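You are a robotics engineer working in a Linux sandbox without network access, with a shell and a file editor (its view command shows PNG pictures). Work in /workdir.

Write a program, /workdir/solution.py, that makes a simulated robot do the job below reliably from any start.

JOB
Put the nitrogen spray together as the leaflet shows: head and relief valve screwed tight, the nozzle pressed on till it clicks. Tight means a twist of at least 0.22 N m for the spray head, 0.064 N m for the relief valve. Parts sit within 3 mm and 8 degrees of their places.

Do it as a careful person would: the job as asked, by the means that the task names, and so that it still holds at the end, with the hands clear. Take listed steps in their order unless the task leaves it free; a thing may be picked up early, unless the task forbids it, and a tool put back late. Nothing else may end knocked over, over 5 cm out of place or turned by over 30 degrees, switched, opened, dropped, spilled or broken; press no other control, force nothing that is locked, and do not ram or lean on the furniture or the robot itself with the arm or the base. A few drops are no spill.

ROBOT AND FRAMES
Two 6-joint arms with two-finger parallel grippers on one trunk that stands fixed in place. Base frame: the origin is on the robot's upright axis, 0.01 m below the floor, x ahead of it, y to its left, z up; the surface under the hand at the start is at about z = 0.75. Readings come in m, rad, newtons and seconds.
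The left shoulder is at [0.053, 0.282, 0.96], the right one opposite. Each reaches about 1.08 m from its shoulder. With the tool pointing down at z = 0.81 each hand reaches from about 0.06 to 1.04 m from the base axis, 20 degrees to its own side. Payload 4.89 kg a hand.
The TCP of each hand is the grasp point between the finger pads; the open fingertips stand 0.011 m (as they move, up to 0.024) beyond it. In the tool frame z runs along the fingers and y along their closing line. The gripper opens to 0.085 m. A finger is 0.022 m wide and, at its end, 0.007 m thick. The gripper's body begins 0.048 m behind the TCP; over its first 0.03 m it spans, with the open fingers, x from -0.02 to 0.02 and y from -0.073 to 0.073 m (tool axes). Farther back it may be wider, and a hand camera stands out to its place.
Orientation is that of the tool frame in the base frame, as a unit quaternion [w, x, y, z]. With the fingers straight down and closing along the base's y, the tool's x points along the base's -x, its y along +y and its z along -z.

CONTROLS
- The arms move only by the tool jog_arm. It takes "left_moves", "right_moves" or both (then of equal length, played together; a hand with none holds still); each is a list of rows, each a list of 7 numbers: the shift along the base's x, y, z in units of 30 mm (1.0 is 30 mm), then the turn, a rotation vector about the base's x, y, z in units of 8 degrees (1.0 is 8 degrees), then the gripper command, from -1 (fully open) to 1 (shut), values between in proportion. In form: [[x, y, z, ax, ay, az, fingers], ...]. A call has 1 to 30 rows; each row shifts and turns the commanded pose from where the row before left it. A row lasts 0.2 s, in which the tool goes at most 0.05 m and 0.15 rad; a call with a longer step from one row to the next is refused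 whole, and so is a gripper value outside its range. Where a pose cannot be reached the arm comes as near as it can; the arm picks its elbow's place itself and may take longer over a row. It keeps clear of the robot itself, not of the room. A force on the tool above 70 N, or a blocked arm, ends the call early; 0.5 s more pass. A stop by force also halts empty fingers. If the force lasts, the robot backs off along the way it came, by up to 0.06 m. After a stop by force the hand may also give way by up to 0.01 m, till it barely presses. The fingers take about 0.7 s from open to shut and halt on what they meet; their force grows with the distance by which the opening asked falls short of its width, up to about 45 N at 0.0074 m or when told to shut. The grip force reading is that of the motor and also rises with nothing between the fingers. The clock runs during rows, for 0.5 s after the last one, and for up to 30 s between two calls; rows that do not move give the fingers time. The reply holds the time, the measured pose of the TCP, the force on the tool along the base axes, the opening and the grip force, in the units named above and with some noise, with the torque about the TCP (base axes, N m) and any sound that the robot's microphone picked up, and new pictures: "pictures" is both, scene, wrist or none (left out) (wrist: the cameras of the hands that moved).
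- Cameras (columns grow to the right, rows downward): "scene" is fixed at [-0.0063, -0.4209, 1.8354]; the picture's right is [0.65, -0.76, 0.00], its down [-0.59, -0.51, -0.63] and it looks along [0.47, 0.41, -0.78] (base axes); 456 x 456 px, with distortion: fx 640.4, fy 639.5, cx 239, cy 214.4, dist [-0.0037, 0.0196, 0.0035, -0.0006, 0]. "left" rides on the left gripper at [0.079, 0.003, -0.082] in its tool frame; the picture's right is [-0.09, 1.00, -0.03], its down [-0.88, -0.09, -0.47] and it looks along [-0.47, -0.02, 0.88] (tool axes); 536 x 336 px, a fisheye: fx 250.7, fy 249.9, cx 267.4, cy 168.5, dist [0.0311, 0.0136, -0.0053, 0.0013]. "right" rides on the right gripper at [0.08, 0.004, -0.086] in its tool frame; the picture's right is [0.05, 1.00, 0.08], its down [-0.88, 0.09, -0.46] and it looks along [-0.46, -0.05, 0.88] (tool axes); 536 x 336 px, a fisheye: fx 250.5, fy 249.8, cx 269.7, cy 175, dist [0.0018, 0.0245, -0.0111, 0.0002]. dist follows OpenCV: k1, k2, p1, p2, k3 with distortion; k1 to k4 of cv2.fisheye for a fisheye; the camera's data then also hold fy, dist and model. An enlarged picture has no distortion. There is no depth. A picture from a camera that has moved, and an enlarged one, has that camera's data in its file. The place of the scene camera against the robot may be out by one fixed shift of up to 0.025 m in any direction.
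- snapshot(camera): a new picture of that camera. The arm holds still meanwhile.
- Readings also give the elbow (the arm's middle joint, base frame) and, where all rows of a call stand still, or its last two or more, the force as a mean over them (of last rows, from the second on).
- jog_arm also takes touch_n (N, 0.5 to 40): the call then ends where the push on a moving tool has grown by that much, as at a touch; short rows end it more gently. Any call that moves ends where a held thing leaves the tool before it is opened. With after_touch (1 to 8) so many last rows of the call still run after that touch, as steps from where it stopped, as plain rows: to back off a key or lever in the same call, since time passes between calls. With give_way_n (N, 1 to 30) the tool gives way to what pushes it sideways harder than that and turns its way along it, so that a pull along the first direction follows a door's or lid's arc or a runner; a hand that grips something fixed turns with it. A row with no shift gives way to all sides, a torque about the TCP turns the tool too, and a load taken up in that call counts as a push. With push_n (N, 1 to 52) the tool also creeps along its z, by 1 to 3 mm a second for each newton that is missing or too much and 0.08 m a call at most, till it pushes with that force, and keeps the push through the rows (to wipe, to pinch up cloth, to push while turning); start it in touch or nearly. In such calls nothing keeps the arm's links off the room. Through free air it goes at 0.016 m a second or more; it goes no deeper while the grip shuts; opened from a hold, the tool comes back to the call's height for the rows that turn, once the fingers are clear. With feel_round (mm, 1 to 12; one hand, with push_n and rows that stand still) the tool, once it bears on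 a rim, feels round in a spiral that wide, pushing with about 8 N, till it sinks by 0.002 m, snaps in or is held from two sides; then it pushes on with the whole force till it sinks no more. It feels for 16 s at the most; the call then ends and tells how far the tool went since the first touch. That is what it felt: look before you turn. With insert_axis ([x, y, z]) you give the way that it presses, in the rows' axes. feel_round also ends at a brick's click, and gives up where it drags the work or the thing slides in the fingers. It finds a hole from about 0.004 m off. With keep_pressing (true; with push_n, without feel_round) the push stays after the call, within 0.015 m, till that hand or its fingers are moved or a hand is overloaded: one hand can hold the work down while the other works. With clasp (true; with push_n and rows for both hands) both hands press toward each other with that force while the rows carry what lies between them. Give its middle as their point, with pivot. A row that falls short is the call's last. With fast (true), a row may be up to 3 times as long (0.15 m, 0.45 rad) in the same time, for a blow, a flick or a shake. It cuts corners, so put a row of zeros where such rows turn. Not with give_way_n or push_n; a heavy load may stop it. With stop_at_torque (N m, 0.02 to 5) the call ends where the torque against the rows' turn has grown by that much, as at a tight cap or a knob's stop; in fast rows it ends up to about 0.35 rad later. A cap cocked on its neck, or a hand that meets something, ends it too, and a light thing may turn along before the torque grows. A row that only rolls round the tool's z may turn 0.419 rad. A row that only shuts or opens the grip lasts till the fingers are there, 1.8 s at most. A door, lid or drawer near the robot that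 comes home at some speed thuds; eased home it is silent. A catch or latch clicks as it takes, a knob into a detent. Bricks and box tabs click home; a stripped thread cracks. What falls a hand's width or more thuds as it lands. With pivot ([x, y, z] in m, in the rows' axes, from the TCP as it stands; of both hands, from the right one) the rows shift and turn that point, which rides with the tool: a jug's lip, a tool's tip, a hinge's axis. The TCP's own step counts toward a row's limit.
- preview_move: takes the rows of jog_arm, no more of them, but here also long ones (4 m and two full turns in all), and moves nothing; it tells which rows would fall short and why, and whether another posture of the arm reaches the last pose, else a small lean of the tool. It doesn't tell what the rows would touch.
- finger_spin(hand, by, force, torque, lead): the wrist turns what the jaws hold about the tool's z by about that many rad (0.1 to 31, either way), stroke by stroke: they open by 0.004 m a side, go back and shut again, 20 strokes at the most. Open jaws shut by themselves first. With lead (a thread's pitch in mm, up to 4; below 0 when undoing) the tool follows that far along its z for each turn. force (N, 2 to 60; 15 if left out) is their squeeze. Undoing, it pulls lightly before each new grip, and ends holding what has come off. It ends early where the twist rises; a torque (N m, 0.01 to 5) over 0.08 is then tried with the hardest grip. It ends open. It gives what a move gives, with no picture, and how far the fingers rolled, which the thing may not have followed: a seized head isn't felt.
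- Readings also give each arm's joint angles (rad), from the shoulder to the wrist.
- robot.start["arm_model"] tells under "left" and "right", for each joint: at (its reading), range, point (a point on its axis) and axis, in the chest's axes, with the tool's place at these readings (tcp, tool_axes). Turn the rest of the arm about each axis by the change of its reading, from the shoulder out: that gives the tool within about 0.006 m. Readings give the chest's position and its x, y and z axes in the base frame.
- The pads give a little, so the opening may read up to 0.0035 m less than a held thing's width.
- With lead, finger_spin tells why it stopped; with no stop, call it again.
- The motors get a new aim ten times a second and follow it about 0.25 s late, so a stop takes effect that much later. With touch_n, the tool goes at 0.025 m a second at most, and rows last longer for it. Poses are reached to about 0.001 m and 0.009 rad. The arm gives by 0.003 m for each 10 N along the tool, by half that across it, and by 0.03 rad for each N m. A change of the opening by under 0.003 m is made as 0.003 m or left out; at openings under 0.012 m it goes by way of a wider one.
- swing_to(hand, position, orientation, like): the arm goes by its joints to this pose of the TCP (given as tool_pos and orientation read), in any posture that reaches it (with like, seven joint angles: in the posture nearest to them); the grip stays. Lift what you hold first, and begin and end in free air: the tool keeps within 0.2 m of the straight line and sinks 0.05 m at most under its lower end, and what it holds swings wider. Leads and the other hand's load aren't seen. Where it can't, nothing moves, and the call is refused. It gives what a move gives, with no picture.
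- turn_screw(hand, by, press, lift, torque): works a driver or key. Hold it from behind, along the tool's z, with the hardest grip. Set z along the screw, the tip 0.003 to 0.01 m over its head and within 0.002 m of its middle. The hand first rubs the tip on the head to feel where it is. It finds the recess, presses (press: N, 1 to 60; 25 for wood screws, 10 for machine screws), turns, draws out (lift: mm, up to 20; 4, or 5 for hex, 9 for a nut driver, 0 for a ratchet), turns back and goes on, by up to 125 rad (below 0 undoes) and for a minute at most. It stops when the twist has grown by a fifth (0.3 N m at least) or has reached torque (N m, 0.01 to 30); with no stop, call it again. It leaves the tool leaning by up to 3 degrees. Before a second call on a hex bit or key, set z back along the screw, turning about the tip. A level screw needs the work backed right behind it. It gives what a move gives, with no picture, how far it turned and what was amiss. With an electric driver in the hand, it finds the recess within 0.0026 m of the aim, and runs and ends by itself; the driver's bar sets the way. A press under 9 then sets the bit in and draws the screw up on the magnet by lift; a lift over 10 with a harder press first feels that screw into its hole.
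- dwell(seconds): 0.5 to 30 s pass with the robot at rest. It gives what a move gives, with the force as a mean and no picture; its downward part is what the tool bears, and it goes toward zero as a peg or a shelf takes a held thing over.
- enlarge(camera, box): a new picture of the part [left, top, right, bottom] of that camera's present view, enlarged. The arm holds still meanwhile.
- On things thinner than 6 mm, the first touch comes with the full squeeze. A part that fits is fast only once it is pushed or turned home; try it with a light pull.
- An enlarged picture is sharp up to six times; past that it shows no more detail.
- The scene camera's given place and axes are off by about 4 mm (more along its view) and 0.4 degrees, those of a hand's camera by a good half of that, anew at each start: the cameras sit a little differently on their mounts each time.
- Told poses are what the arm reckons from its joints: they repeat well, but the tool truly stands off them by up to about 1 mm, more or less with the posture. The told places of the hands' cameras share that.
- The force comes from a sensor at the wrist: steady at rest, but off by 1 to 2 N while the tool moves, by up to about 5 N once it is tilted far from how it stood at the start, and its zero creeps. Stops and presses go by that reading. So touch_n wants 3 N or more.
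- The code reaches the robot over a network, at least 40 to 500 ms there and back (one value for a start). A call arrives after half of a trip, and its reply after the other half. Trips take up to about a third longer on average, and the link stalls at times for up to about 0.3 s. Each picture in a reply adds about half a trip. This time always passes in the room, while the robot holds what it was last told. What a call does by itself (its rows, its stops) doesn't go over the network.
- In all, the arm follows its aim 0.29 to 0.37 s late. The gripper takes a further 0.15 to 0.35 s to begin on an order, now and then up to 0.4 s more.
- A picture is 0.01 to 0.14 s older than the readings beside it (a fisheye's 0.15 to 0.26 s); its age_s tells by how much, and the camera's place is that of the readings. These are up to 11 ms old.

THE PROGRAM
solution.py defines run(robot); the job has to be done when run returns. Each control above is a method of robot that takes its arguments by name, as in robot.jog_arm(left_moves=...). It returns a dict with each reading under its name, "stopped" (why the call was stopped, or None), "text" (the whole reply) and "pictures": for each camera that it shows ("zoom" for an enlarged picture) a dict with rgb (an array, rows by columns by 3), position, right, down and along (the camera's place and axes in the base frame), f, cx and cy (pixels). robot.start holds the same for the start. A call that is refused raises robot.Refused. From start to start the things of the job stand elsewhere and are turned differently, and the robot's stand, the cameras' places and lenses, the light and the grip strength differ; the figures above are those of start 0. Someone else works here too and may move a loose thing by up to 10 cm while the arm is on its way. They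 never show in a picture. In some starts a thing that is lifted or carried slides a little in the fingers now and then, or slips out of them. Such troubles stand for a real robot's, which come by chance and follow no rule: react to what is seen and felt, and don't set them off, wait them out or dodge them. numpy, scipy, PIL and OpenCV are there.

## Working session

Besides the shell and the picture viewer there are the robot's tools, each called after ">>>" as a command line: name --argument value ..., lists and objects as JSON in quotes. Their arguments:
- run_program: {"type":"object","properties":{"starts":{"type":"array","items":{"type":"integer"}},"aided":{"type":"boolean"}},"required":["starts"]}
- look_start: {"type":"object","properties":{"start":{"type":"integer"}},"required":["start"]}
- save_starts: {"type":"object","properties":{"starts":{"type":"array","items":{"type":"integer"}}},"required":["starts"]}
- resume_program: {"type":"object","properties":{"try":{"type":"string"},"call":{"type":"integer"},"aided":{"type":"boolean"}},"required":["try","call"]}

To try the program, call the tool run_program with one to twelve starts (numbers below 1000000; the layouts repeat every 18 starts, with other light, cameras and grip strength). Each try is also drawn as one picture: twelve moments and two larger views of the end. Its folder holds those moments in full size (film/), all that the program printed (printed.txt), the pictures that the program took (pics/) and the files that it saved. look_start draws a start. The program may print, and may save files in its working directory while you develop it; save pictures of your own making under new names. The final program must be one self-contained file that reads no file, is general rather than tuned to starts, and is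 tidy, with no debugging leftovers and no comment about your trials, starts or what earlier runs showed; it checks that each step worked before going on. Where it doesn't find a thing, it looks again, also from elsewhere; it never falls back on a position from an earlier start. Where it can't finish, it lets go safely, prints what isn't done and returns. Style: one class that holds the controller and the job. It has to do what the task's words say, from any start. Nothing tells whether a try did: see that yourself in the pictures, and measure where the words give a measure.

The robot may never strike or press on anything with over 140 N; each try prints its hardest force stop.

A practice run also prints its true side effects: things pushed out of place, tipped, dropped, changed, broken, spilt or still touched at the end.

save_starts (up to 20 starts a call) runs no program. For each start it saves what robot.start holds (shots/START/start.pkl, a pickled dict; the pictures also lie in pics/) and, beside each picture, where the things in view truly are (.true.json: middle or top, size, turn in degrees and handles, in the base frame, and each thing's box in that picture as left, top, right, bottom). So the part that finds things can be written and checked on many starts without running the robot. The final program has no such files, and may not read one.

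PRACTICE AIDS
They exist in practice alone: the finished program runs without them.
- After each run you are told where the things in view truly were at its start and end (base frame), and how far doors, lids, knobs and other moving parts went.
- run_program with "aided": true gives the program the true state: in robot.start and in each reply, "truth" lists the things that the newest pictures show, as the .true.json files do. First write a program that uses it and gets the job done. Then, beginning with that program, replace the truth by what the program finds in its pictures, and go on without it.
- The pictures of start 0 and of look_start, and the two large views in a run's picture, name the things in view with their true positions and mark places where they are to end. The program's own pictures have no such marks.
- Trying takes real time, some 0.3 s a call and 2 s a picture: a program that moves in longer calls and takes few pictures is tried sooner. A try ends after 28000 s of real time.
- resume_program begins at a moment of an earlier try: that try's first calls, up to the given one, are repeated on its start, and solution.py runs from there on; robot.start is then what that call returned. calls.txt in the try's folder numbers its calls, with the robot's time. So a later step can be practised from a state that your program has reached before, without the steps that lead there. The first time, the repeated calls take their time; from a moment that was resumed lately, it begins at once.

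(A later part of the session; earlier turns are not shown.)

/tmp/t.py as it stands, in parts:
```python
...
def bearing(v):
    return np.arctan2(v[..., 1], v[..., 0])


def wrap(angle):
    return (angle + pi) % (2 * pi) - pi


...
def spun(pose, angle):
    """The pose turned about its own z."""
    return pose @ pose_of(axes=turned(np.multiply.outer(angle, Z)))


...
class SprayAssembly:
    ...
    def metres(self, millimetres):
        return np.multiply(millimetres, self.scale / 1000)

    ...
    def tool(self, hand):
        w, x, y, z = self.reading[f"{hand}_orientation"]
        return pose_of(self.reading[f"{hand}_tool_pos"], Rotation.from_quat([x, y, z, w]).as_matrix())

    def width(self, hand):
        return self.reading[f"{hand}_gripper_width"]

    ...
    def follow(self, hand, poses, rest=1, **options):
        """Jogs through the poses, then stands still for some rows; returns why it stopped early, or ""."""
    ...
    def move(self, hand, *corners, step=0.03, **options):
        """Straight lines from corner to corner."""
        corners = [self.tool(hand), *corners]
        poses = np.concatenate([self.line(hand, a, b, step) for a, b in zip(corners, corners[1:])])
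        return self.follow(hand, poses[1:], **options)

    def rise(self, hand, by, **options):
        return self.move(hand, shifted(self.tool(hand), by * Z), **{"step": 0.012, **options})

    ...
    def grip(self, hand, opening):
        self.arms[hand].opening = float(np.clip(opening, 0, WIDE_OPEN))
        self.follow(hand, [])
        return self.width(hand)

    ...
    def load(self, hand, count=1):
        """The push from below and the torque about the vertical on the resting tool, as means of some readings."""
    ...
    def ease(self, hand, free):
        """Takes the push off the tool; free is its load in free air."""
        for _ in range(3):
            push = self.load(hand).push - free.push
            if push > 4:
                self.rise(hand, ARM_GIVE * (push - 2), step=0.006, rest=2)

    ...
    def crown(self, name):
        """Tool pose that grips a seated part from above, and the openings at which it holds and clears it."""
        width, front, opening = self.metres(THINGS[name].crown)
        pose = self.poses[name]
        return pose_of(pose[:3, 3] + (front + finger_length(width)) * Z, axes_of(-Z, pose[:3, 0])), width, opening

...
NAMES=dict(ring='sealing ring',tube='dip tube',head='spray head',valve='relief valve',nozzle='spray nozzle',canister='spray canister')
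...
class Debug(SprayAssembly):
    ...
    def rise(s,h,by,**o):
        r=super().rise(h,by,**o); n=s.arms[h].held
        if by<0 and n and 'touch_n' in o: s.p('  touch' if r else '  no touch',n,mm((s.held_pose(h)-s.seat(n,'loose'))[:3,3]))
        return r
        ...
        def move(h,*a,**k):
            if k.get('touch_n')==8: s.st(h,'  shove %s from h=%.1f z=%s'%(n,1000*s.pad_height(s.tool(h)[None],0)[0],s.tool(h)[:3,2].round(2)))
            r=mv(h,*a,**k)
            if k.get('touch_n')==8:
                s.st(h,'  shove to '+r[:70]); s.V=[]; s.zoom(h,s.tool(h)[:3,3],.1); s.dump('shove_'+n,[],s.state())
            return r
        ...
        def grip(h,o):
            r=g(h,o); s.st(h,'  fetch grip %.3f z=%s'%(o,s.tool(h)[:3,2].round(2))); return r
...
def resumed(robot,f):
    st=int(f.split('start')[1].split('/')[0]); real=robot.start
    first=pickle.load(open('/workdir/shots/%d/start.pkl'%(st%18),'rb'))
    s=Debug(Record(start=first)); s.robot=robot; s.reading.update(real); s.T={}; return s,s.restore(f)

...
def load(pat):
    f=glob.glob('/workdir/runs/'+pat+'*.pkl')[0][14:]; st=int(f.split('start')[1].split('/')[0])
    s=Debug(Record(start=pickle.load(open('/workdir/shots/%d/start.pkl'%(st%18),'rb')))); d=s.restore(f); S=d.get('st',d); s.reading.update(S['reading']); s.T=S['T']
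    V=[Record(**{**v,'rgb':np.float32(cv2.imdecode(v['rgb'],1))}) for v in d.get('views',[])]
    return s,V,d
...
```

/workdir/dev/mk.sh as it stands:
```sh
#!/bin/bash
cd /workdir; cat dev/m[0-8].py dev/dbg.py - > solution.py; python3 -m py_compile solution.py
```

```bash
cd /workdir/dev; cat m4.py
```

```text
    # ---------------------------------------------------------------- handling parts

    def seat(self, name, level):
        """The part's pose on its seat, at one of the seat's heights."""
        seat = THINGS[name].seat
        under = self.poses[seat.on]
        return pose_of(placed(under, self.metres([seat.x, 0, getattr(seat, level)])), axes_of(Z, under[:3, 0]))

    def is_at_seat(self, name, pose):
        return (THINGS[name].seat.on in self.whole("canister") and pose[2, 2] > 0.8
                and norm(self.focus(name, pose) - self.focus(name, self.seat(name, "loose"))) < 0.035)

    def is_seated(self, name, level="loose", aside=0.003):
        """Whether the part stands straight on its seat, no higher than the given level."""
        pose = self.poses[name]
        if not self.is_at_seat(name, pose):
            return False
        off = self.focus(name, pose) - self.focus(name, self.seat(name, level))
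        return norm(off[:2]) < aside and -0.011 < off[2] < 0.003 and pose[2, 2] > np.cos(radians(12))

    def holds(self, pose, place, opening, leans):
        """Tool poses in the part's frame that grip it by a handle, and what speaks against each."""
        width, front, aside = self.metres([place.width, place.front, RING_WALL * (place.kind == "wall")])
        frame = np.eye(4)
        if place.kind == "endwise":
            frame = pose_of(width / 2 * Z, axes_of(heading(bearing(pose[2, :3]) + pi / 2), Z))
        elif place.kind == "spout":
            frame = pose_of(self.metres(SPOUT_ROOT), axes_of(SPOUT_AXIS, Z))
        pose = pose @ frame
        lying, tilts = place.kind != "wall" and abs(pose[2, 2]) < 0.85, place.tilts
        if not lying:
            leans, tilts = range(0, 360, 15), [90] if place.kind == "wall" else [90, 70] if pose[2, 2] > 0 else [-45]
        lean, tilt, flip = np.array(list(itertools.product(radians(leans), radians(tilts), (1, -1)))).T
        side, cos, sin = heading(bearing(pose[2, :3]) + lean), np.cos(tilt)[:, None], np.sin(tilt)[:, None]
        along = -sin * Z - cos * side
        tip = (front + HALF_FINGER * cos) * Z + HALF_FINGER * (abs(sin) - 1) * side + aside * np.cross(Z, side)
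        holds = pose_of(tip - finger_length(width) * along, axes_of(along, flip[:, None] * (sin * side - cos * Z)))
        if not lying:
            return frame @ holds, 0.5 * (pi / 2 - tilt) + 0.5 * (flip < 0)
        short = np.maximum(0.001 - self.pad_height(pose @ holds, opening), 0) / (side @ pose[2, :3])
        costs = 0.5 * abs(tilt - pi / 4) + 0.5 * (flip < 0) + abs(lean) + 100 * short
        deep_enough = short < HALF_FINGER - min(0.002, width / 3)
        return frame @ shifted(holds, short[:, None] * side)[deep_enough], costs[deep_enough]

    def over_seat(self, name, way, spin, level="clear"):
        """The tool's pose when the part, in this grip and so far turned, is at one of its seat's heights."""
        return spun(self.seat(name, level), spin) @ way.hold

    def spins(self, name, way, leeway=0.0):
        """Turns about the seat's axis with which the part gets within leeway of it in this grip, the best first."""
        hand, spins = way.hand, angles(36)
        clear, loose = (self.over_seat(name, way, spins, level) for level in ("clear", "loose"))
        high, low = shifted(clear, (LONGEST_SLIDE - leeway) * Z), shifted(loose, (way.early + leeway) * Z)
        room = np.min([self.elbow_room(hand, poses, way.width + spare, [name])
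                       for poses, spare in ((high, 0), (low, 0), (low, 0.011), (low @ DRAWN_BACK, 0.011))], axis=0)
        cost = (0.3 * self.effort(hand, clear) - 60 * np.minimum(room, 0.02)
                - 2 * np.minimum(self.posture(hand, clear).slack, 0.5))
        order = np.argsort(cost + (name == "nozzle") * abs(wrap(spins)))
        return spins[order][room[order] > 0]

    def grasps(self, name, pose, variety=0.0, leans=(0,), least=0.0):
        """Ways to grip the part where it is, with at least so much room to spare, the best first.

        variety shuffles the order, and leans are those of the fingers round a lying part, in degrees.
        """
        known, ways = self.poses[name], []
        self.note(name, pose)
        for (rank, place), spare in itertools.product(enumerate(THINGS[name].handles), (0.018, 0.008)):
            width, early = self.metres([place.width, place.early])
            holds, costs = self.holds(pose, place, width + spare, leans)
            poses, ignore = pose @ holds, [name] if place.kind == "wall" else []
            stages = [(0, 0.002)] + [(lift, spare + 0.003) for lift in (0, 0.015, 0.03, 0.05)]
            for hand in HANDS if len(holds) else ():
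                room = np.min([self.elbow_room(hand, shifted(poses, lift * Z), width + gap, ignore)
                               for lift, gap in stages], axis=0)
                cost = (costs + rank + (spare < 0.01) + self.random.uniform(0, variety, len(poses))
                        + 0.15 * self.effort(hand, poses) - 40 * np.minimum(room, 0.012)
                        - np.minimum(self.posture(hand, poses).slack, 0.5))
                ways += [Record(hand=hand, hold=holds[k], width=width, opening=width + spare, early=early,
                                to_mount=place.to_mount, cost=cost[k] - 1000 * min(room[k], 0))
                         for k in np.flatnonzero(room > least)]
        self.note(name, known)
        return sorted(ways, key=lambda way: way.cost)

    def direct(self, name, ways):
        """Those grasps with which the part can go straight onto its seat."""
        return (way for way in ways if way.to_mount and len(self.spins(name, way)) > 1)

    def held_pose(self, hand):
        return self.tool(hand) @ inv(self.arms[hand].hold)

    def close_up(self, hand, name, pose):
        return self.zoom(hand, self.middle(name, pose), self.metres(1.2 * THINGS[name].span + 30))

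    def hover(self, hand, pose, opening, height=0.05):
        """Brings the hand, so far open, to rest over a pose; tells whether it got there."""
        self.make_room(hand)
        self.grip(hand, opening)
        return self.travel(hand, shifted(pose, height * Z), rest=5)

    def pick(self, name, way):
        """From above the part: checks its place, grips and lifts it; tells whether the hand has it."""
        hand, arm, pose = way.hand, self.arms[way.hand], self.poses[name]
        round_from_above = name in ("ring", "valve", "tube") and abs(pose[2, 2]) > 0.85
        view = self.close_up(hand, name, pose)
        fit = max((self.fit(name, pose, [view], SLIDE if round_from_above else SLIDE_AND_TURN, reaches)
                   for reaches in ((2, 1.5, 1, 0, 0), (10, 8, 6, 4, 3, 2, 1, 0, 0))), key=lambda fit: fit.match)
        if fit.match < GOOD_MATCH:
            return False
        self.note(name, fit.pose)
        grasp = fit.pose @ way.hold
        if self.elbow_room(hand, grasp[None], way.opening, [name])[0] < -0.004:
            return False
        if not self.lower_to(hand, grasp) or not self.close_on(hand, way.width) or self.rise(hand, 0.05):
            self.let_go(hand, way.opening)
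            return False
        arm.held, arm.hold, self.news = name, way.hold, ""
        return True

    def close_on(self, hand, width):
        """Shuts the fingers; tells whether they met something of this width."""
        return -min(0.004, 0.6 * width) < self.grip(hand, 0) - width < 0.003

    def lower_to(self, hand, goal):
        """Takes the open fingers straight down to a grasp; tells whether they got there, or nearly."""
        self.move(hand, shifted(goal, np.clip((self.tool(hand) - goal)[2, 3], 0, 0.035) * Z), step=0.008)
        if self.move(hand, goal, step=0.005, touch_n=5):
            short = (self.tool(hand) - goal)[2, 3]
            self.rise(hand, 0.001)
            return short < 0.002
        self.settle(hand, goal, 0.0006)
        return True

    def load(self, hand, count=1):
        """The push from below and the torque about the vertical on the resting tool, as means of some readings."""
        readings = []
        while len(readings) < count:
            if readings:
                self.follow(hand, [])
            readings.append([self.reading[f"{hand}_{kind}"][2] for kind in ("contact_force", "wrist_torque")])
        push, torque = np.mean(readings, axis=0)
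        return Record(push=push, torque=torque)

    def ease(self, hand, free):
        """Takes the push off the tool; free is its load in free air."""
        for _ in range(3):
            push = self.load(hand).push - free.push
            if push > 4:
                self.rise(hand, ARM_GIVE * (push - 2), step=0.006, rest=2)

    def let_go(self, hand, opening=None, backwards=False):
        """Opens the fingers and takes them clear, upwards or back along themselves."""
        arm = self.arms[hand]
        if arm.held:
            self.note(arm.held, self.held_pose(hand))
            if self.has_lost(hand):
                del self.solids[arm.held]
        arm.held = None
        self.grip(hand, opening or self.width(hand) + 0.011)
        self.move(hand, self.tool(hand) @ DRAWN_BACK if backwards else shifted(self.tool(hand), 0.04 * Z), step=0.012)

    def shoves(self, name):
        """Hands, poses and shifts with which shut fingertips can push a part to a better place; the best first.

        An upright side of the pads pushes best, as a face that overhangs a round part soon jams on it.
        """
        body, middle = self.spheres(name, self.poses[name]), self.middle(name, self.poses[name])
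        off, radii, choices = body[:, :3] - middle, body[:, 3], []
        leans = list(itertools.product((-40, -20, 0, 20, 40), range(-54, 55, 18), (0, 90, 180, 270)))
        axes = Rotation.from_euler("YXZ", leans, degrees=True).as_matrix()
        for way in heading(angles(24)):
            path = np.linspace(middle, middle + 0.045 * way, 6)
            room = (self.gap(path[:, None] + off, [name]) - radii).min(axis=1)
            if room.min() < min(room[0], 0) - 0.001 or (self.height(path[-1] + off) - radii).min() < -0.004:
                continue
            merit = min(room[-1], 0.05) - 2 * max(self.overreach(path[-1] + 0.08 * Z) + 0.06, 0)
            merit += 0.003 * min(len(self.grasps(name, shifted(self.poses[name], 0.038 * way))), 10)
            aside = abs(off @ np.cross(way, Z)) - radii
            rear, touch = ((off @ way - radii)[aside < limit].min(initial=0) for limit in (0.014, 0))
            poses = pose_of(middle + (rear - 0.017) * way, axes_of(-Z, way) @ axes) @ pose_of(-finger_length(0) * Z)
            shift = (touch - rear + 0.054) * way
            low = np.minimum(self.pad_height(poses, 0), self.pad_height(shifted(poses, shift), 0))
            for hand in HANDS:
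                free = shifted(poses, (0.0025 - low)[:, None] * Z)
                for share, lift in ((0, 0), (1, 0), (0.33, 0), (0.67, 0), (0, 0.05), (1, 0.05)):
                    there = shifted(free, share * shift + lift * Z)
                    free = free[self.elbow_room(hand, there, 0, [name] if share else []) > 0.001]
                costs = 0.1 * self.effort(hand, free) - 30 * merit + 3 * abs(free[:, :3, 2] @ way)
                costs += 0.5 * abs(free[:, :3, 1] @ way)
                choices += [(cost, hand, pose, shift) for cost, pose in zip(costs, free)]
        return [choice[1:] for choice in sorted(choices, key=lambda choice: choice[0])]

    def shove(self, name):
        """Pushes a part out of a place where it cannot be gripped."""
        for hand, pose, shift in self.shoves(name)[:4]:
            if self.hover(hand, pose, 0):
                if self.lower_to(hand, pose):
                    self.move(hand, shifted(pose, shift), step=0.004, touch_n=8)
                    self.note(name, shifted(self.poses[name], 0.7 * (self.tool(hand) - pose)[:3, 3]))
                self.rise(hand, 0.05)
                return

    def fetch(self, name):
        """Grips a far-off part in whatever way can be reached and draws it nearer; tells whether it got it."""
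        body, middle = self.spheres(name, self.poses[name]), self.middle(name, self.poses[name])
        leans = np.array(list(itertools.product(range(0, 360, 15), np.linspace(-70, 70, 15))))
        axes, choices = axes_of(-Z, X) @ Rotation.from_euler("ZY", leans, degrees=True).as_matrix(), []
        for hand, opening in itertools.product(HANDS, (0.03, 0.045, 0.06, 0.08)):
            poses = pose_of(middle, axes) @ pose_of((0.006 - finger_length(opening)) * Z)
            low = np.minimum(self.pad_height(poses, opening), self.pad_height(poses, 0))
            poses = shifted(poses, np.maximum(0.001 - low, 0)[:, None] * Z)
            room = np.min([self.elbow_room(hand, shifted(poses, lift * Z), opening - gap)
                           for lift, gap in ((0, 0), (0, 0.008), (0.015, 0.008), (0.05, 0))], axis=0)
            costs = 30 * opening + abs(radians(leans[:, 1])) - np.minimum(self.posture(hand, poses).slack, 0.5)
            choices += [(costs[k], hand, poses[k], opening) for k in np.flatnonzero(room > 0)]
        for _, hand, pose, opening in sorted(choices, key=lambda choice: choice[0])[:4]:
            shifts = np.vstack([far * heading(angles(24)) for far in (0.05, 0.1, 0.15)])
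            paths = body[:, None, None, :3] + np.linspace(0.2 * shifts, shifts, 5)
            room = (self.gap(paths, [name]) - body[:, None, None, 3]).min(axis=(0, 1))
            shift = shifts[np.argmin(norm(middle + shifts - self.arms[hand].base) - 3 * np.minimum(room, 0.06))]
            if self.hover(hand, pose, opening):
                got = self.lower_to(hand, pose) and self.grip(hand, 0) > 0.001 and not self.rise(hand, 0.012)
                if got:
                    self.solids.pop(name)
                    self.travel(hand, shifted(pose, shift + 0.015 * Z), step=0.012)
                    self.rise(hand, -0.025, step=0.002, touch_n=4)
                    self.note(name, shifted(self.poses[name], (self.tool(hand) - pose)[:3, 3]))
                self.let_go(hand, opening)
                return got
        return False

    def level_ring(self):
        """Presses on both sides of a ring that hangs aslant on the canister's neck."""
        seat, opening = self.seat("ring", "home")[:3, 3], self.metres(2 * RING_WALL) - 0.002
        place = seat + (self.metres(6) + finger_length(opening)) * Z
        poses = spun(pose_of(place, axes_of(-Z, self.poses["ring"][:3, 2])), radians([90, -90, 60, -60, 120, -120]))
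        for hand, pose in itertools.product(self.nearer_first(seat), poses):
            if self.elbow_room(hand, pose[None], opening, ["ring"])[0] > 0 and self.hover(hand, pose, opening):
                self.lower_to(hand, pose)
                self.rise(hand, 0.05)
                return

    def dislodge(self, name):
        """Shifts a part that cannot be gripped by a handle where it is."""
        if name == "ring" and self.is_at_seat(name, self.poses[name]):
            self.level_ring()
        elif self.overreach(self.middle(name, self.poses[name]) + 0.08 * Z) < -0.06 or not self.fetch(name):
            self.shove(name)

    def draw_canister_near(self):
        """Moves the canister a little, if it stands too far off to be worked on from above."""
        shifts = np.vstack([far * heading(angles(16)) for far in np.arange(0, 0.11, 0.02)])
        for attempt in range(3):
            pose = self.poses["canister"]
            excess = self.overreach(pose[:3, 3] + shifts + 0.25 * Z)
            if excess[0] < -0.024:
                return
            room = self.gap(pose[:3, 3] + np.multiply.outer([0.5, 1], shifts), ["canister"]).min(axis=0)
            shift = shifts[np.argmin(np.maximum(excess, -0.035) - 2 * np.minimum(room, 0.045) + 0.1 * norm(shifts))]
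            for way in self.grasps("canister", pose, attempt)[:4]:
                grasp = pose @ way.hold
                if self.hover(way.hand, grasp, way.opening):
                    if self.lower_to(way.hand, grasp) and self.close_on(way.hand, way.width):
                        self.move(way.hand, *shifted(grasp, [0.004 * Z, 0.004 * Z + shift, shift]), touch_n=15)
                        self.note("canister", shifted(pose, (self.tool(way.hand) - grasp)[:3, 3] * (1 - Z)))
                    self.let_go(way.hand, way.opening)
                    break
            self.find_canister_again()

    def resting_places(self, hand, height):
        """Poses on free spots in which the held part can be laid down from a height, the best first."""
        arm, board, opening = self.arms[hand], self.poses["board"], self.width(hand) + 0.012
        name, spots = arm.held, placed(board, grid([-0.2, -0.18, 0], [0.21, 0.19, 0.01], 0.06).reshape(-1, 3))
        body, choices = self.spheres(name, np.eye(4)), []
        for rank, rise in enumerate(radians(THINGS[name].rests)):
            across = heading(angles(12) + pi / 2)
            axes = axes_of(np.cos(rise) * heading(angles(12)) + np.sin(rise) * Z, np.array([across, -across]))
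            poses = pose_of(spots[:, None, None], axes).reshape(-1, 4, 4)
            poses = spun(poses, pi / 2 - bearing(arm.hold[:3] @ [0.01, 0, 1, 0]))
            poses = shifted(poses, poses[:, :3, 3] - self.middle(name, poses))
            points = placed(poses, body[:, :3])
            drop = self.height(points * (1 - Z) + self.floor * Z)
            poses = shifted(poses, (self.floor - drop - points[..., 2] + body[:, 3]).max(axis=1)[:, None] * Z)
            room = (self.gap(placed(poses, body[:, :3]), [name]) - body[:, 3]).min(axis=1)
            poses, room = (each[(room > 0.02) & (np.ptp(drop, axis=1) < 0.001)] for each in (poses, room))
            fall = np.clip(-self.pad_height(poses @ arm.hold, opening), 0, 0.005)
            poses = shifted(poses, fall[:, None] * Z)
            free = np.min([self.elbow_room(hand, shifted(poses @ arm.hold, lift * Z), opening, [name])
                           for lift in (0.002, height / 2, height)], axis=0) > 0
            cost = (rank + norm((poses - self.tool(hand))[:, :2, 3]) / 2 + norm((poses - board)[:, :2, 3])
                    + 100 * fall - 3 * np.minimum(room, 0.07) + self.random.uniform(0, 0.1, len(poses)))
            choices += zip(cost[free], poses[free])
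        return [pose for _, pose in sorted(choices, key=lambda choice: choice[0])]

    def put_down(self, hand):
        """Lays the held part down, if possible so that it can next go straight onto its seat."""
        name, poses = self.arms[hand].held, []
        height = 0.12 if name == "tube" else 0.05  # the tube may have swung down between the pads
        if not self.has_lost(hand):
            self.make_room(hand)
            poses = self.resting_places(hand, height)
        handy = (pose for pose in poses[:60] if any(self.direct(name, self.grasps(name, pose))))
        for pose in itertools.chain(itertools.islice(handy, 3), poses[:40:4]):
            if self.travel(hand, shifted(pose @ self.arms[hand].hold, height * Z)) or self.has_lost(hand):
                break
        if not self.has_lost(hand):
            body = self.spheres(name, self.held_pose(hand))
            self.rise(hand, (body[:, 3] - self.height(body[:, :3])).max() - 0.006, step=0.002, touch_n=4)
        self.let_go(hand)

    def has_lost(self, hand):
        return self.width(hand) < 0.001 or "left the tool" in self.news

    def side_view(self, hand, point, size):
        """A view of what the hand is doing at a point, taken by the other hand from across its own line of sight."""
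        helper = OTHER[hand]
        own = unit((self.tool(hand) @ self.arms[hand].mount)[:3, 3] - point)
        ignore = [self.arms[hand].held, "canister", "ring", "tube"]
        options = [self.viewpoints(helper, point, distance, (38, 24), ignore) for distance in (0.26, 0.34, 0.45)]
        poses, sights, cramped = map(np.concatenate, zip(*options))
        cost = (0.5 * self.effort(helper, poses) + 3 * cramped + 3 * (sights @ own) ** 2
                + 4 * norm(poses[:, :3, 3] - point))
        return [] if self.go_to_best(helper, poses, cost) is None else [self.zoom(helper, point, size)]

    def track_canister(self, views, needed=1):
        """Refits the canister with all that is on it; gives None if fewer views than needed show it.

        Else it gives those views, each made to agree with the canister, and the height by which they saw it too high.
        """
        known, agreeing = self.poses["canister"], []
        freedom = ANY_WAY[[True, True, len(views) > 1, False, False, "head" in self.fitted]]
        seen = self.fit("canister", known, views, freedom, (4, 3, 3, 2, 2)).pose
        pose = shifted(seen, (known - seen)[2, 3] * Z)
        for view in views:
            sideways = axes_of(self.middle("canister", seen) - view.camera[:3, 3], X + Y).T[:2] @ SHIFT
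            fit = self.fit("canister", seen, [view], sideways, (3, 2, 1, 0, 0))
            if fit.match > 0.35:
                agreeing.append(Record(**{**vars(view), "camera": shifted(view.camera, (pose - fit.pose)[:3, 3])}))
        if len(agreeing) < needed:
            return None
        self.note("canister", pose)
        return Record(views=agreeing, too_high=(seen - known)[2, 3])

    def fit_held(self, hand, views):
        """Fits the held part, which may have slid or swung a little between the pads; None if it is not there."""
        name, hold, pose = self.arms[hand].held, self.arms[hand].hold, self.held_pose(hand)
        x, y, z = self.tool(hand)[:3, :3].T
        between_pads = np.array([[*x, 0, 0, 0], [*y * (name in ("ring", "tube")), 0, 0, 0], [*z, 0, 0, 0],
                                 [0, 0, 0, *y], [0, 0, 0, *pose[:3, 2] * (name in ("head", "nozzle"))]])
        fit = self.fit(name, pose, views, between_pads)
        if fit.match < 0.6:
            slides = itertools.product((-0.005, 0, 0.005), (-0.005, 0, 0.005), np.linspace(-0.24, 0.24, 7))
            fits = [self.fit(name, self.tool(hand) @ pose_of([a, 0, b], turned(turn * Y)) @ inv(hold), views,
                             between_pads, (5, 3, 2)) for a, b, turn in slides]
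            again = self.fit(name, max(fits, key=lambda fit: fit.match).pose, views, between_pads)
            fit = again if again.match > fit.match + 0.05 else fit
        return fit if fit.match > 0.35 else None

    def take_aim(self, hand):
        """Measures seat and held part in the same views; names the one that is not where it should be, if any."""
        name, pose = self.arms[hand].held, self.held_pose(hand)
        self.note(name, pose)
        low = max(self.seat(name, "mouth")[2, 3], self.seat("ring", "mouth")[2, 3]) - 0.02
        high = (self.spheres(name, pose) @ [0, 0, 1, 1]).max()
        centre, size = np.array([*pose[:2, 3], (low + high) / 2]), max(high - low, 0.06) + 0.03
        side = self.side_view(hand, centre, size)
        views = [self.zoom(hand, centre, size), *side]
        tracked, fit = self.track_canister(views), self.fit_held(hand, views)
        if not (tracked and fit):
            return "canister" if fit else name
        self.arms[hand].hold = inv(shifted(fit.pose, -tracked.too_high * Z)) @ self.tool(hand)
        return None

    def carry_to_seat(self, name, way, spins):
        """Brings the held part to rest well over its seat; gives the spin with which it got there, or None."""
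        self.make_room(way.hand)
        for spin in spins[:9:3]:
            if self.travel(way.hand, shifted(self.over_seat(name, way, spin), LONGEST_SLIDE * Z), rest=3):
                return spin
            if self.has_lost(way.hand):
                break
        return None

    def insert(self, name, way, spin, offsets):
        """Lowers the held part onto its seat, trying each sideways offset; tells whether it went in."""
        hand, push = way.hand, THINGS[name].seat.push
        clear, mouth, loose = (self.over_seat(name, way, spin, level) for level in ("clear", "mouth", "loose"))
        end = shifted(loose, way.early * Z)
        self.move(hand, clear, step=0.006)
        if self.move(hand, shifted(mouth, 0.003 * Z), step=0.005, touch_n=5):
            return False
        for off in offsets:
            self.settle(hand, shifted(mouth, 0.0025 * Z + off), 0.0004)
            free = self.load(hand)
            self.rise(hand, (end - self.tool(hand))[2, 3] - 0.002 - ARM_GIVE * push, step=0.0012, touch_n=push)
            short = (self.tool(hand) - end)[2, 3]
            self.ease(hand, free)
            if short < min(0.5 * (mouth - loose)[2, 3], 0.004) or self.has_lost(hand):
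                return True
            self.rise(hand, (mouth - self.tool(hand))[2, 3] + 0.0025)
        return False

    def put_on(self, name, way):
        """Carries the held part to its seat, aims from high and from close, and sets it on; tells if it went in."""
        hand, spin, spins = way.hand, None, self.spins(name, way)
        for attempt in range(7):
            close = spin in spins
            spin = spin if close else self.carry_to_seat(name, way, spins)
            if spin is None:
                return False
            missing = self.take_aim(hand)
            way.hold = self.arms[hand].hold
            spins = self.spins(name, way, leeway=0.003)
            if not missing and spin in spins and attempt < 6:
                offsets = [0 * Z, *0.001 * heading(angles(4) + attempt)][:5 if attempt > 1 else 1]
                if close and self.insert(name, way, spin, offsets):
                    return True
                self.move(hand, self.over_seat(name, way, spin), step=0.005, rest=3, touch_n=5)
            elif close:
                self.rise(hand, LONGEST_SLIDE)
            if missing == name or self.has_lost(hand):
                return False
            if missing:
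                self.find_canister_again()
                spin, spins = None, self.spins(name, way)
        return False

    def mount(self, name):
        """Brings a part from wherever it is onto its seat."""
        for attempt in range(12):
            if name not in self.solids:
                self.search(name)
            if self.is_seated(name):
                self.count_as_fitted(name)
                return
            ways = self.grasps(name, self.poses[name], 0.25 * attempt)
            if len(ways) < 4 or attempt > 3:
                ways = self.grasps(name, self.poses[name], 0.25 * attempt, range(-40, 41, 10), -0.003)
            direct = list(itertools.islice(self.direct(name, ways), 3))
            ways = ways[:4] if attempt % 4 < 3 else []
            way = next((way for way in direct + ways
                        if self.hover(way.hand, self.poses[name] @ way.hold, way.opening)), None)
            if way is None:
                self.dislodge(name)
            elif self.pick(name, way):
                if any(way is each for each in direct) and self.put_on(name, way):
                    self.let_go(way.hand, backwards=True)
                    self.note(name, shifted(self.poses[name], (self.seat(name, "loose") - self.poses[name])[:3, 3]))
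                else:
                    self.put_down(way.hand)
            self.look_again(name)
        raise RuntimeError(f"the {name} could not be set on its seat")

    def find_canister_again(self):
        top = self.poses["head"][:3, 3] + 0.02 * Z if "head" in self.fitted else self.seat("ring", "mouth")[:3, 3]
        if not self.inspect_canister(top):
            self.search("canister")

    def look_again(self, name):
        """Looks for a part where it was last, and forgets its place if it is not there."""
        pose, canister = self.poses[name], self.poses["canister"]
        found = self.inspect(name, self.focus(name, pose), pose)
        if not found and self.is_at_seat(name, pose):
            self.count_as_fitted(name)
            places = self.candidates("canister", self.overview(pose[:3, 3]))
            moved = [place for place in places if norm((place - canister[:3, 3])[:2]) > 0.02]
            found = any(self.inspect_canister(place) for place in moved)
            self.count_as_fitted(name, False)
            found = found and self.inspect(name, self.focus(name, self.poses[name]), self.poses[name])
        if not found:
            self.solids.pop(name, None)
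```

```bash
cd /workdir; sed -n 218,250p runs/054_start72/calls.txt | tr '\n' ';'; ls runs/054_start72/*.pkl | grep state; grep -n "track" runs/054_start72/log.txt | cut -c1-150 | head -12
```

```text
218 479.0 s enlarge;219 480.4 s jog_arm;220 481.5 s jog_arm;221 483.7 s jog_arm;222 487.9 s jog_arm;223 489.2 s jog_arm;224 495.6 s jog_arm;225 495.8 s enlarge;226 497.2 s jog_arm;227 498.4 s jog_arm;228 499.5 s jog_arm;229 500.5 s jog_arm;230 501.5 s jog_arm;231 502.4 s jog_arm;232 503.4 s jog_arm;233 504.4 s jog_arm;234 506.5 s jog_arm;235 508.3 s jog_arm;236 509.3 s jog_arm;237 510.2 s jog_arm;238 511.2 s jog_arm;239 514.0 s jog_arm;240 516.4 s jog_arm;241 517.4 s jog_arm;242 519.2 s jog_arm;243 522.2 s jog_arm;244 522.4 s enlarge;245 525.1 s jog_arm;246 525.2 s enlarge;247 528.5 s jog_arm;248 528.7 s enlarge;249 530.9 s jog_arm;250 535.9 s jog_arm;runs/054_start72/state_111.pkl
runs/054_start72/state_151.pkl
runs/054_start72/state_184.pkl
runs/054_start72/state_248.pkl
runs/054_start72/state_338.pkl
runs/054_start72/state_421.pkl
runs/054_start72/state_512.pkl
runs/054_start72/state_530.pkl
30: 187  392s    19_track [0.57, 0.71] [-0.4 0.2] -0.2deg (-95.0, 0)
32: 199  424s    20_track [0.69, 0.72] [0.3 -0.4] -0.3deg (-95.0, 0)
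34: 208  451s    21_track [0.63, 0.71] [0.1 -0.1] 0.2deg (-96.0, 0)
36: 218  479s    22_track [0.69, 0.73] [-0.6 -0.2] -0.2deg (-96.0, 0)
38: 225  496s    23_track [0.61, 0.71] [1.0 -1.1] -0.5deg (-92.0, 0)
61: 341  735s    35_track [0.67, 0.76] [-0.2 0.0] 0.4deg (-97.0, 0)
63: 353  778s    36_track [0.7, 0.78] [0.2 0.0] -0.1deg (-97.0, 0)
65: 365  819s    37_track [0.7, 0.78] [0.1 0.4] -0.6deg (-98.0, 0)
67: 382  868s    38_track [0.71, 0.77] [0.2 0.1] -0.6deg (-99.0, 0)
69: 391  884s    39_track [0.71, 0.77] [0.3 -0.6] 0.6deg (-98.0, 0)
96: 515 1143s    51_track [0.64, 0.72] [0.1 0.2] -0.2deg (-98.0, 0)
103: 533 1179s    53_track [0.64, 0.7] [-0.2 -0.5] -0.2deg (-99.0, 0)
```

```bash
cd /workdir/dev; cat > t13.py <<'E'

def run(robot):
    s,_=resumed(robot,'054_start72/state_248.pkl'); h='left'
    s.arms[h].opening=0; s.arms['right'].opening=s.width('right')
    def show(tag):
        r=s.reading; a='%s t %.1f yaw %.1f F %s T %s w %s'%(tag,r['time_s'],np.degrees(bearing(s.tool(h)[:3,0])),r[h+'_contact_force'],r[h+'_wrist_torque'],s.width(h))
        r=robot.snapshot(camera=h); T={t['name']:t for t in r['truth']}
        print(a,s.tool(h)[:3,3],[(n,T[NAMES[n]]['yaw'],T[NAMES[n]]['tilt']) for n in ('canister','head') if NAMES[n] in T])
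    show('start')
    call=s.call
    def traced(c,**a):
        r=call(c,**a); show(c+' %d'%len(a.get(h+'_moves',[]))); return r
    s.call=traced
    try:
        s.ease(h,Record(push=0,torque=0)); s.grip(h,s.crown('head')[2])
        s.call=call
        s.grip(h,0); show('shut'); s.follow(h,[],rest=5,push_n=45); show('push')
        for k in range(12):
            s.follow(h,[spun(s.tool(h),radians(-1.5))],rest=0,push_n=45); show('undo')
    except Exception: print(traceback.format_exc(limit=-2))
E
./mk.sh < t13.py
```

```text
(no output)
```

>>> resume_program --try "054_start72" --call 238 --aided true

```text
start 72: the program ran to its end; ended at 537 s after 33 calls; force stops 0; side effects: cryo head is still touched; picture: runs/055_start72/film.png
truly, at the start (base frame, m): sealing ring middle [0.613, 0.172, 0.768], turned -94.0 degrees; dip tube middle [0.736, 0.024, 0.765], turned -65.0 degrees; spray head middle [0.711, -0.143, 0.785], turned 67.0 degrees; relief valve middle [0.562, -0.084, 0.766], turned -128.0 degrees; spray nozzle middle [0.539, -0.177, 0.762], turned -11.0 degrees; red lead middle [0.518, -0.483, 0.753]; blue lead middle [0.59, -0.515, 0.753]; red plug middle [0.535, -0.591, 0.756], turned 163.0 degrees; red plug middle [0.491, -0.588, 0.756], turned 154.0 degrees; spray canister middle [0.61, 0.028, 0.818], turned -95.0 degrees; blue plug middle [0.674, -0.594, 0.756], turned 82.0 degrees; blue plug middle [0.555, -0.633, 0.756], turned 8.0 degrees; nitrogen spray board middle [0.649, 0.025, 0.804], turned -95.0 degrees
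truly, at the end (base frame, m): sealing ring middle [0.61, 0.028, 0.864], turned -106.0 degrees; spray head middle [0.613, 0.024, 0.894], turned -141.0 degrees; relief valve middle [0.561, -0.083, 0.766], turned 153.0 degrees; spray nozzle middle [0.539, -0.177, 0.762], turned -11.0 degrees; spray canister middle [0.61, 0.028, 0.817], turned -92.0 degrees; nitrogen spray board middle [0.65, 0.025, 0.804], turned -95.0 degrees; nitrogen spray leaflet middle [0.908, 0.057, 0.876], turned -97.0 degrees; red plug middle [0.535, -0.591, 0.756], turned 163.0 degrees; red plug middle [0.491, -0.588, 0.756], turned 154.0 degrees; blue lead middle [0.59, -0.515, 0.753]; blue plug middle [0.555, -0.633, 0.756], turned 8.0 degrees; red lead middle [0.518, -0.483, 0.753]; blue plug middle [0.674, -0.594, 0.756], turned 82.0 degrees
start t 511.2 yaw -66.9 F [-3.4, 4.4, 45.0] T [-0.05, 0.47, 0.83] w 0.0534 [0.6111 0.0276 0.9185] [('canister', -95.0, 0), ('head', -157.0, 0)]
jog_arm 6 t 514.3 yaw -68.6 F [0.7, -0.4, -0.1] T [0.05, 0.1, -0.01] w 0.0534 [0.6089 0.0283 0.9193] [('canister', -97.0, 1), ('head', -158.0, 1)]
jog_arm 1 t 517.0 yaw -68.6 F [0.4, -0.3, -0.2] T [0.05, 0.05, -0.01] w 0.0846 [0.6091 0.028  0.9204] [('canister', -97.0, 0), ('head', -158.0, 0)]
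shut t 519.4 yaw -68.6 F [-0.3, -0.6, -0.6] T [0.1, 0.02, 0.01] w 0.0534 [0.6089 0.0279 0.9205] [('canister', -97.0, 0), ('head', -158.0, 0)]
push t 521.5 yaw -68.7 F [-8.2, 4.4, 42.9] T [0.16, 0.33, 0.01] w 0.0534 [0.6093 0.0276 0.9199] [('canister', -97.0, 0), ('head', -158.0, 0)]
undo t 522.7 yaw -67.8 F [-7.8, 3.2, 43.6] T [0.13, 0.33, -0.4] w 0.0534 [0.6094 0.0277 0.9194] [('canister', -97.0, 0), ('head', -158.0, 0)]
undo t 524.0 yaw -66.7 F [-6.8, 2.2, 43.8] T [0.11, 0.38, -0.56] w 0.0534 [0.6094 0.0271 0.9194] [('canister', -96.0, 0), ('head', -157.0, 0)]
undo t 525.2 yaw -65.4 F [-7.3, 2.7, 45.1] T [0.02, 0.4, -0.59] w 0.0534 [0.6095 0.0267 0.9194] [('canister', -95.0, 0), ('head', -156.0, 0)]
undo t 526.5 yaw -63.9 F [-6.2, 0.5, 45.2] T [0.03, 0.14, -0.59] w 0.0534 [0.6099 0.0266 0.9193] [('canister', -94.0, 0), ('head', -154.0, 0)]
undo t 527.7 yaw -62.1 F [-5.1, 0.7, 44.7] T [0.02, 0.49, -0.52] w 0.0534 [0.6101 0.0265 0.919 ] [('canister', -93.0, 0), ('head', -152.0, 0)]
undo t 529.0 yaw -60.5 F [-5.0, 0.1, 44.5] T [0.2, 0.3, -0.32] w 0.0534 [0.6104 0.0266 0.919 ] [('canister', -93.0, 0), ('head', -151.0, 0)]
undo t 530.2 yaw -58.7 F [-6.2, 0.0, 45.3] T [0.18, 0.23, -0.16] w 0.0534 [0.6106 0.0266 0.919 ] [('canister', -92.0, 0), ('head', -149.0, 0)]
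undo t 531.5 yaw -56.8 F [-3.8, 0.5, 44.1] T [0.23, 0.22, -0.14] w 0.0534 [0.6106 0.0266 0.919 ] [('canister', -92.0, 0), ('head', -147.0, 0)]
undo t 532.7 yaw -55.4 F [-4.1, 1.2, 45.8] T [0.18, 0.25, -0.12] w 0.0534 [0.6106 0.0268 0.9193] [('canister', -92.0, 0), ('head', -146.0, 0)]
undo t 534.0 yaw -53.9 F [-3.3, 0.9, 44.1] T [0.16, 0.28, -0.06] w 0.0534 [0.6107 0.0268 0.9193] [('canister', -92.0, 0), ('head', -144.0, 0)]
undo t 535.2 yaw -52.4 F [-3.7, 1.0, 46.7] T [0.2, 0.29, -0.05] w 0.0534 [0.6108 0.0268 0.9193] [('canister', -92.0, 0), ('head', -143.0, 0)]
undo t 536.5 yaw -50.8 F [-3.5, 0.8, 43.8] T [0.17, 0.24, -0.06] w 0.0534 [0.611  0.0268 0.9193] [('canister', -92.0, 0), ('head', -141.0, 0)]
```

```bash
cd /workdir/dev; cat > t13.py <<'E'

def run(robot):
    s,_=resumed(robot,'054_start72/state_248.pkl'); h='left'
    s.arms[h].opening=0; s.arms['right'].opening=s.width('right')
    def rel():
        r=robot.snapshot(camera=h); T={t['name']:t for t in r['truth']}
        return '%d/%d'%(T['spray head']['yaw']-T['spray canister']['yaw'],T['spray canister']['yaw'])
    def steps(tag,deg,push,n):
        s.follow(h,[],rest=5,push_n=push); out=[rel()]
        for k in range(n):
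            s.follow(h,[spun(s.tool(h),radians(deg))],rest=0,push_n=push); out.append('%.0f'%(100*s.load(h).torque))
            if k%2: out.append('(%s)'%rel())
        print(tag,deg,push,*out,s.reading[h+'_contact_force'],s.reading[h+'_wrist_torque'],s.width(h))
    try:
        free=Record(push=0,torque=0)
        s.ease(h,free); s.grip(h,s.crown('head')[2])
        s.rise(h,.04); s.move(h,spun(s.tool(h),radians(-35))); s.rise(h,-.04-s.metres(10),touch_n=5)
        s.grip(h,0)
        steps('round',-1.5,30,8); steps('round',1.5,30,12); steps('round',-1.5,30,10)
    except Exception: print(traceback.format_exc(limit=-2))
E
./mk.sh < t13.py
```

```text
(no output)
```

>>> resume_program --try "054_start72" --call 238 --aided true

```text
start 72: the program ran to its end; ended at 565 s after 57 calls; force stops 0; side effects: cryo head is still touched; picture: runs/056_start72/film.png
truly, at the start (base frame, m): sealing ring middle [0.613, 0.172, 0.768], turned -94.0 degrees; dip tube middle [0.736, 0.024, 0.765], turned -65.0 degrees; spray head middle [0.711, -0.143, 0.785], turned 67.0 degrees; relief valve middle [0.562, -0.084, 0.766], turned -128.0 degrees; spray nozzle middle [0.539, -0.177, 0.762], turned -11.0 degrees; red lead middle [0.518, -0.483, 0.753]; blue lead middle [0.59, -0.515, 0.753]; red plug middle [0.535, -0.591, 0.756], turned 163.0 degrees; red plug middle [0.491, -0.588, 0.756], turned 154.0 degrees; spray canister middle [0.61, 0.028, 0.818], turned -95.0 degrees; blue plug middle [0.674, -0.594, 0.756], turned 82.0 degrees; blue plug middle [0.555, -0.633, 0.756], turned 8.0 degrees; nitrogen spray board middle [0.649, 0.025, 0.804], turned -95.0 degrees
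truly, at the end (base frame, m): sealing ring middle [0.611, 0.036, 0.864], turned -123.0 degrees; spray head middle [0.613, 0.031, 0.894], turned -165.0 degrees; relief valve middle [0.561, -0.083, 0.766], turned 153.0 degrees; spray nozzle middle [0.539, -0.177, 0.762], turned -11.0 degrees; spray canister middle [0.611, 0.036, 0.817], turned -109.0 degrees; nitrogen spray board middle [0.65, 0.025, 0.804], turned -95.0 degrees; nitrogen spray leaflet middle [0.908, 0.057, 0.876], turned -97.0 degrees; red plug middle [0.535, -0.591, 0.756], turned 163.0 degrees; red plug middle [0.491, -0.588, 0.756], turned 154.0 degrees; blue lead middle [0.59, -0.515, 0.753]; blue plug middle [0.555, -0.633, 0.756], turned 8.0 degrees; red lead middle [0.518, -0.483, 0.753]; blue plug middle [0.674, -0.594, 0.756], turned 82.0 degrees
round -1.5 30 -61/-97 -31 -29 (-61/-96) -18 1 (-61/-96) 11 7 (-61/-96) 5 6 (-61/-96) [-4.4, -8.1, 26.6] [-0.08, 0.2, 0.06] 0.055
round 1.5 30 -61/-98 10 11 (-61/-102) 5 5 (-62/-105) 6 4 (-61/-109) 10 6 (-61/-112) 8 8 (-61/-115) 13 9 (-62/-117) [-6.2, 5.9, 30.7] [0.15, 0.24, 0.09] 0.0538
round -1.5 30 -61/-118 -21 -28 (-61/-116) -36 -37 (-61/-113) -48 -58 (-61/-111) -43 -36 (-59/-110) -20 -14 (-56/-109) [-4.3, 0.4, 29.8] [0.18, 0.23, -0.14] 0.0534
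```

```bash
cd /workdir/dev; python3 - <<'E'
s=open('t13.py').read()
a=s.index("        s.rise(h,.04)"); b=s.index("    except")
s=s[:a]+"""        for k in range(8): s.call('dwell',seconds=30)
        s.grip(h,0)
        steps('after dwell',-1.5,45,8); steps('on',2,45,10); steps('back',-1.5,45,14)
"""+s[b:]
open('t13.py','w').write(s)
E
./mk.sh < t13.py
```

```text
(no output)
```

>>> resume_program --try "054_start72" --call 238 --aided true

```text
start 72: the program ran to its end; ended at 806 s after 65 calls; force stops 0; side effects: cryo head is still touched; picture: runs/057_start72/film.png
truly, at the start (base frame, m): sealing ring middle [0.613, 0.172, 0.768], turned -94.0 degrees; dip tube middle [0.736, 0.024, 0.765], turned -65.0 degrees; spray head middle [0.711, -0.143, 0.785], turned 67.0 degrees; relief valve middle [0.562, -0.084, 0.766], turned -128.0 degrees; spray nozzle middle [0.539, -0.177, 0.762], turned -11.0 degrees; red lead middle [0.518, -0.483, 0.753]; blue lead middle [0.59, -0.515, 0.753]; red plug middle [0.535, -0.591, 0.756], turned 163.0 degrees; red plug middle [0.491, -0.588, 0.756], turned 154.0 degrees; spray canister middle [0.61, 0.028, 0.818], turned -95.0 degrees; blue plug middle [0.674, -0.594, 0.756], turned 82.0 degrees; blue plug middle [0.555, -0.633, 0.756], turned 8.0 degrees; nitrogen spray board middle [0.649, 0.025, 0.804], turned -95.0 degrees
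truly, at the end (base frame, m): sealing ring middle [0.611, 0.028, 0.864], turned -109.0 degrees; spray head middle [0.614, 0.024, 0.894], turned -146.0 degrees; relief valve middle [0.561, -0.083, 0.766], turned 153.0 degrees; spray nozzle middle [0.539, -0.177, 0.762], turned -11.0 degrees; spray canister middle [0.611, 0.028, 0.817], turned -95.0 degrees; nitrogen spray board middle [0.65, 0.025, 0.804], turned -95.0 degrees; nitrogen spray leaflet middle [0.908, 0.057, 0.876], turned -97.0 degrees; red plug middle [0.535, -0.591, 0.756], turned 163.0 degrees; red plug middle [0.491, -0.588, 0.756], turned 154.0 degrees; blue lead middle [0.59, -0.515, 0.753]; blue plug middle [0.555, -0.633, 0.756], turned 8.0 degrees; red lead middle [0.518, -0.483, 0.753]; blue plug middle [0.674, -0.594, 0.756], turned 82.0 degrees
after dwell -1.5 45 -61/-97 -30 -55 (-61/-96) -65 -48 (-61/-93) -49 -34 (-58/-92) -22 -15 (-55/-92) [-6.3, -0.3, 44.0] [0.13, 0.49, -0.15] 0.0534
on 2 45 -55/-92 19 35 (-58/-92) 53 73 (-60/-93) 85 106 (-63/-94) 122 120 (-64/-96) 102 118 (-64/-100) [-4.0, 0.4, 46.0] [0.06, 0.53, 1.18] 0.0534
back -1.5 45 -64/-101 -19 -78 (-65/-100) -103 -108 (-64/-99) -99 -91 (-63/-97) -76 -56 (-60/-96) -39 -21 (-57/-95) -16 -12 (-54/-95) -7 -7 (-51/-95) [-1.4, 0.9, 45.2] [0.28, 0.33, -0.07] 0.0534
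```

```bash
cd /workdir/dev; cat > t14.py <<'E'

TARGET=-55
def run(robot):
    s,_=resumed(robot,'054_start72/state_248.pkl'); h='left'
    s.arms[h].opening=0; s.arms['right'].opening=s.width('right')
    def rel():
        r=robot.snapshot(camera=h); T={t['name']:t for t in r['truth']}
        return int(round(np.degrees(wrap(radians(T['spray head']['yaw']-T['spray canister']['yaw'])))))
    try:
        r=rel(); print('rel',r); n=int((r+47)/3)
        s.follow(h,spun(s.tool(h),radians(np.cumsum([0,0,0]+[3]*n))),rest=3,push_n=15)
        s.follow(h,[],rest=5,push_n=45); out=[rel()]
        for k in range(25):
            s.follow(h,[spun(s.tool(h),radians(1.5))],rest=0,push_n=45); r=rel(); out.append('%d:%.0f'%(r,100*s.load(h).torque))
            if r<=TARGET: break
        print(*out); s.call('dwell',seconds=2); out=[]
        for k in range(5):
            s.follow(h,[spun(s.tool(h),radians(-1.5))],rest=0,push_n=45); out.append('%.0f'%(100*s.load(h).torque))
        s.follow(h,spun(s.tool(h),radians(np.cumsum([-3]*12))),rest=3,push_n=20); print(*out,rel())
    except Exception: print(traceback.format_exc(limit=-2))
E
./mk.sh < t14.py
```

```text
(no output)
```

>>> resume_program --try "054_start72" --call 221 --aided true

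```text
start 72: the program ran to its end; ended at 511 s after 26 calls; force stops 0; side effects: cryo head is still touched; cryo head was turned back after it was tightened; picture: runs/058_start72/film.png
truly, at the start (base frame, m): sealing ring middle [0.613, 0.172, 0.768], turned -94.0 degrees; dip tube middle [0.736, 0.024, 0.765], turned -65.0 degrees; spray head middle [0.711, -0.143, 0.785], turned 67.0 degrees; relief valve middle [0.562, -0.084, 0.766], turned -128.0 degrees; spray nozzle middle [0.539, -0.177, 0.762], turned -11.0 degrees; red lead middle [0.518, -0.483, 0.753]; blue lead middle [0.59, -0.515, 0.753]; red plug middle [0.535, -0.591, 0.756], turned 163.0 degrees; red plug middle [0.491, -0.588, 0.756], turned 154.0 degrees; spray canister middle [0.61, 0.028, 0.818], turned -95.0 degrees; blue plug middle [0.674, -0.594, 0.756], turned 82.0 degrees; blue plug middle [0.555, -0.633, 0.756], turned 8.0 degrees; nitrogen spray board middle [0.649, 0.025, 0.804], turned -95.0 degrees
truly, at the end (base frame, m): sealing ring middle [0.61, 0.028, 0.864], turned -110.0 degrees; spray head middle [0.616, 0.026, 0.895], turned -109.0 degrees; relief valve middle [0.561, -0.083, 0.766], turned 153.0 degrees; spray nozzle middle [0.539, -0.177, 0.762], turned -11.0 degrees; spray canister middle [0.611, 0.028, 0.817], turned -96.0 degrees; nitrogen spray board middle [0.65, 0.025, 0.804], turned -95.0 degrees; nitrogen spray leaflet middle [0.908, 0.057, 0.876], turned -97.0 degrees; red plug middle [0.535, -0.591, 0.756], turned 163.0 degrees; red plug middle [0.491, -0.588, 0.756], turned 154.0 degrees; blue lead middle [0.59, -0.515, 0.753]; blue plug middle [0.555, -0.633, 0.756], turned 8.0 degrees; red lead middle [0.518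, -0.483, 0.753]; blue plug middle [0.674, -0.594, 0.756], turned 82.0 degrees
rel -4
-45 -47:5 -48:4 -50:6 -51:5 -53:5 -54:9 -56:16
-12 -9 -8 -7 -7 -13
```

```bash
cd /workdir/dev; sed -i 's/^TARGET=.*/TARGET=-51/' t14.py; ./mk.sh < t14.py
```

```text
(no output)
```

>>> resume_program --try "054_start72" --call 221 --aided true

```text
start 72: the program ran to its end; ended at 507 s after 20 calls; force stops 0; side effects: cryo head is still touched; cryo head was turned back after it was tightened; picture: runs/059_start72/film.png
truly, at the start (base frame, m): sealing ring middle [0.613, 0.172, 0.768], turned -94.0 degrees; dip tube middle [0.736, 0.024, 0.765], turned -65.0 degrees; spray head middle [0.711, -0.143, 0.785], turned 67.0 degrees; relief valve middle [0.562, -0.084, 0.766], turned -128.0 degrees; spray nozzle middle [0.539, -0.177, 0.762], turned -11.0 degrees; red lead middle [0.518, -0.483, 0.753]; blue lead middle [0.59, -0.515, 0.753]; red plug middle [0.535, -0.591, 0.756], turned 163.0 degrees; red plug middle [0.491, -0.588, 0.756], turned 154.0 degrees; spray canister middle [0.61, 0.028, 0.818], turned -95.0 degrees; blue plug middle [0.674, -0.594, 0.756], turned 82.0 degrees; blue plug middle [0.555, -0.633, 0.756], turned 8.0 degrees; nitrogen spray board middle [0.649, 0.025, 0.804], turned -95.0 degrees
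truly, at the end (base frame, m): sealing ring middle [0.611, 0.028, 0.864], turned -110.0 degrees; spray head middle [0.616, 0.027, 0.895], turned -104.0 degrees; relief valve middle [0.561, -0.083, 0.766], turned 153.0 degrees; spray nozzle middle [0.539, -0.177, 0.762], turned -11.0 degrees; spray canister middle [0.611, 0.028, 0.817], turned -95.0 degrees; nitrogen spray board middle [0.65, 0.025, 0.804], turned -95.0 degrees; nitrogen spray leaflet middle [0.908, 0.057, 0.876], turned -97.0 degrees; red plug middle [0.535, -0.591, 0.756], turned 163.0 degrees; red plug middle [0.491, -0.588, 0.756], turned 154.0 degrees; blue lead middle [0.59, -0.515, 0.753]; blue plug middle [0.555, -0.633, 0.756], turned 8.0 degrees; red lead middle [0.518, -0.483, 0.753]; blue plug middle [0.674, -0.594, 0.756], turned 82.0 degrees
rel -4
-45 -47:6 -48:5 -50:6 -51:5
-7 -7 -7 -8 -5 -9
```

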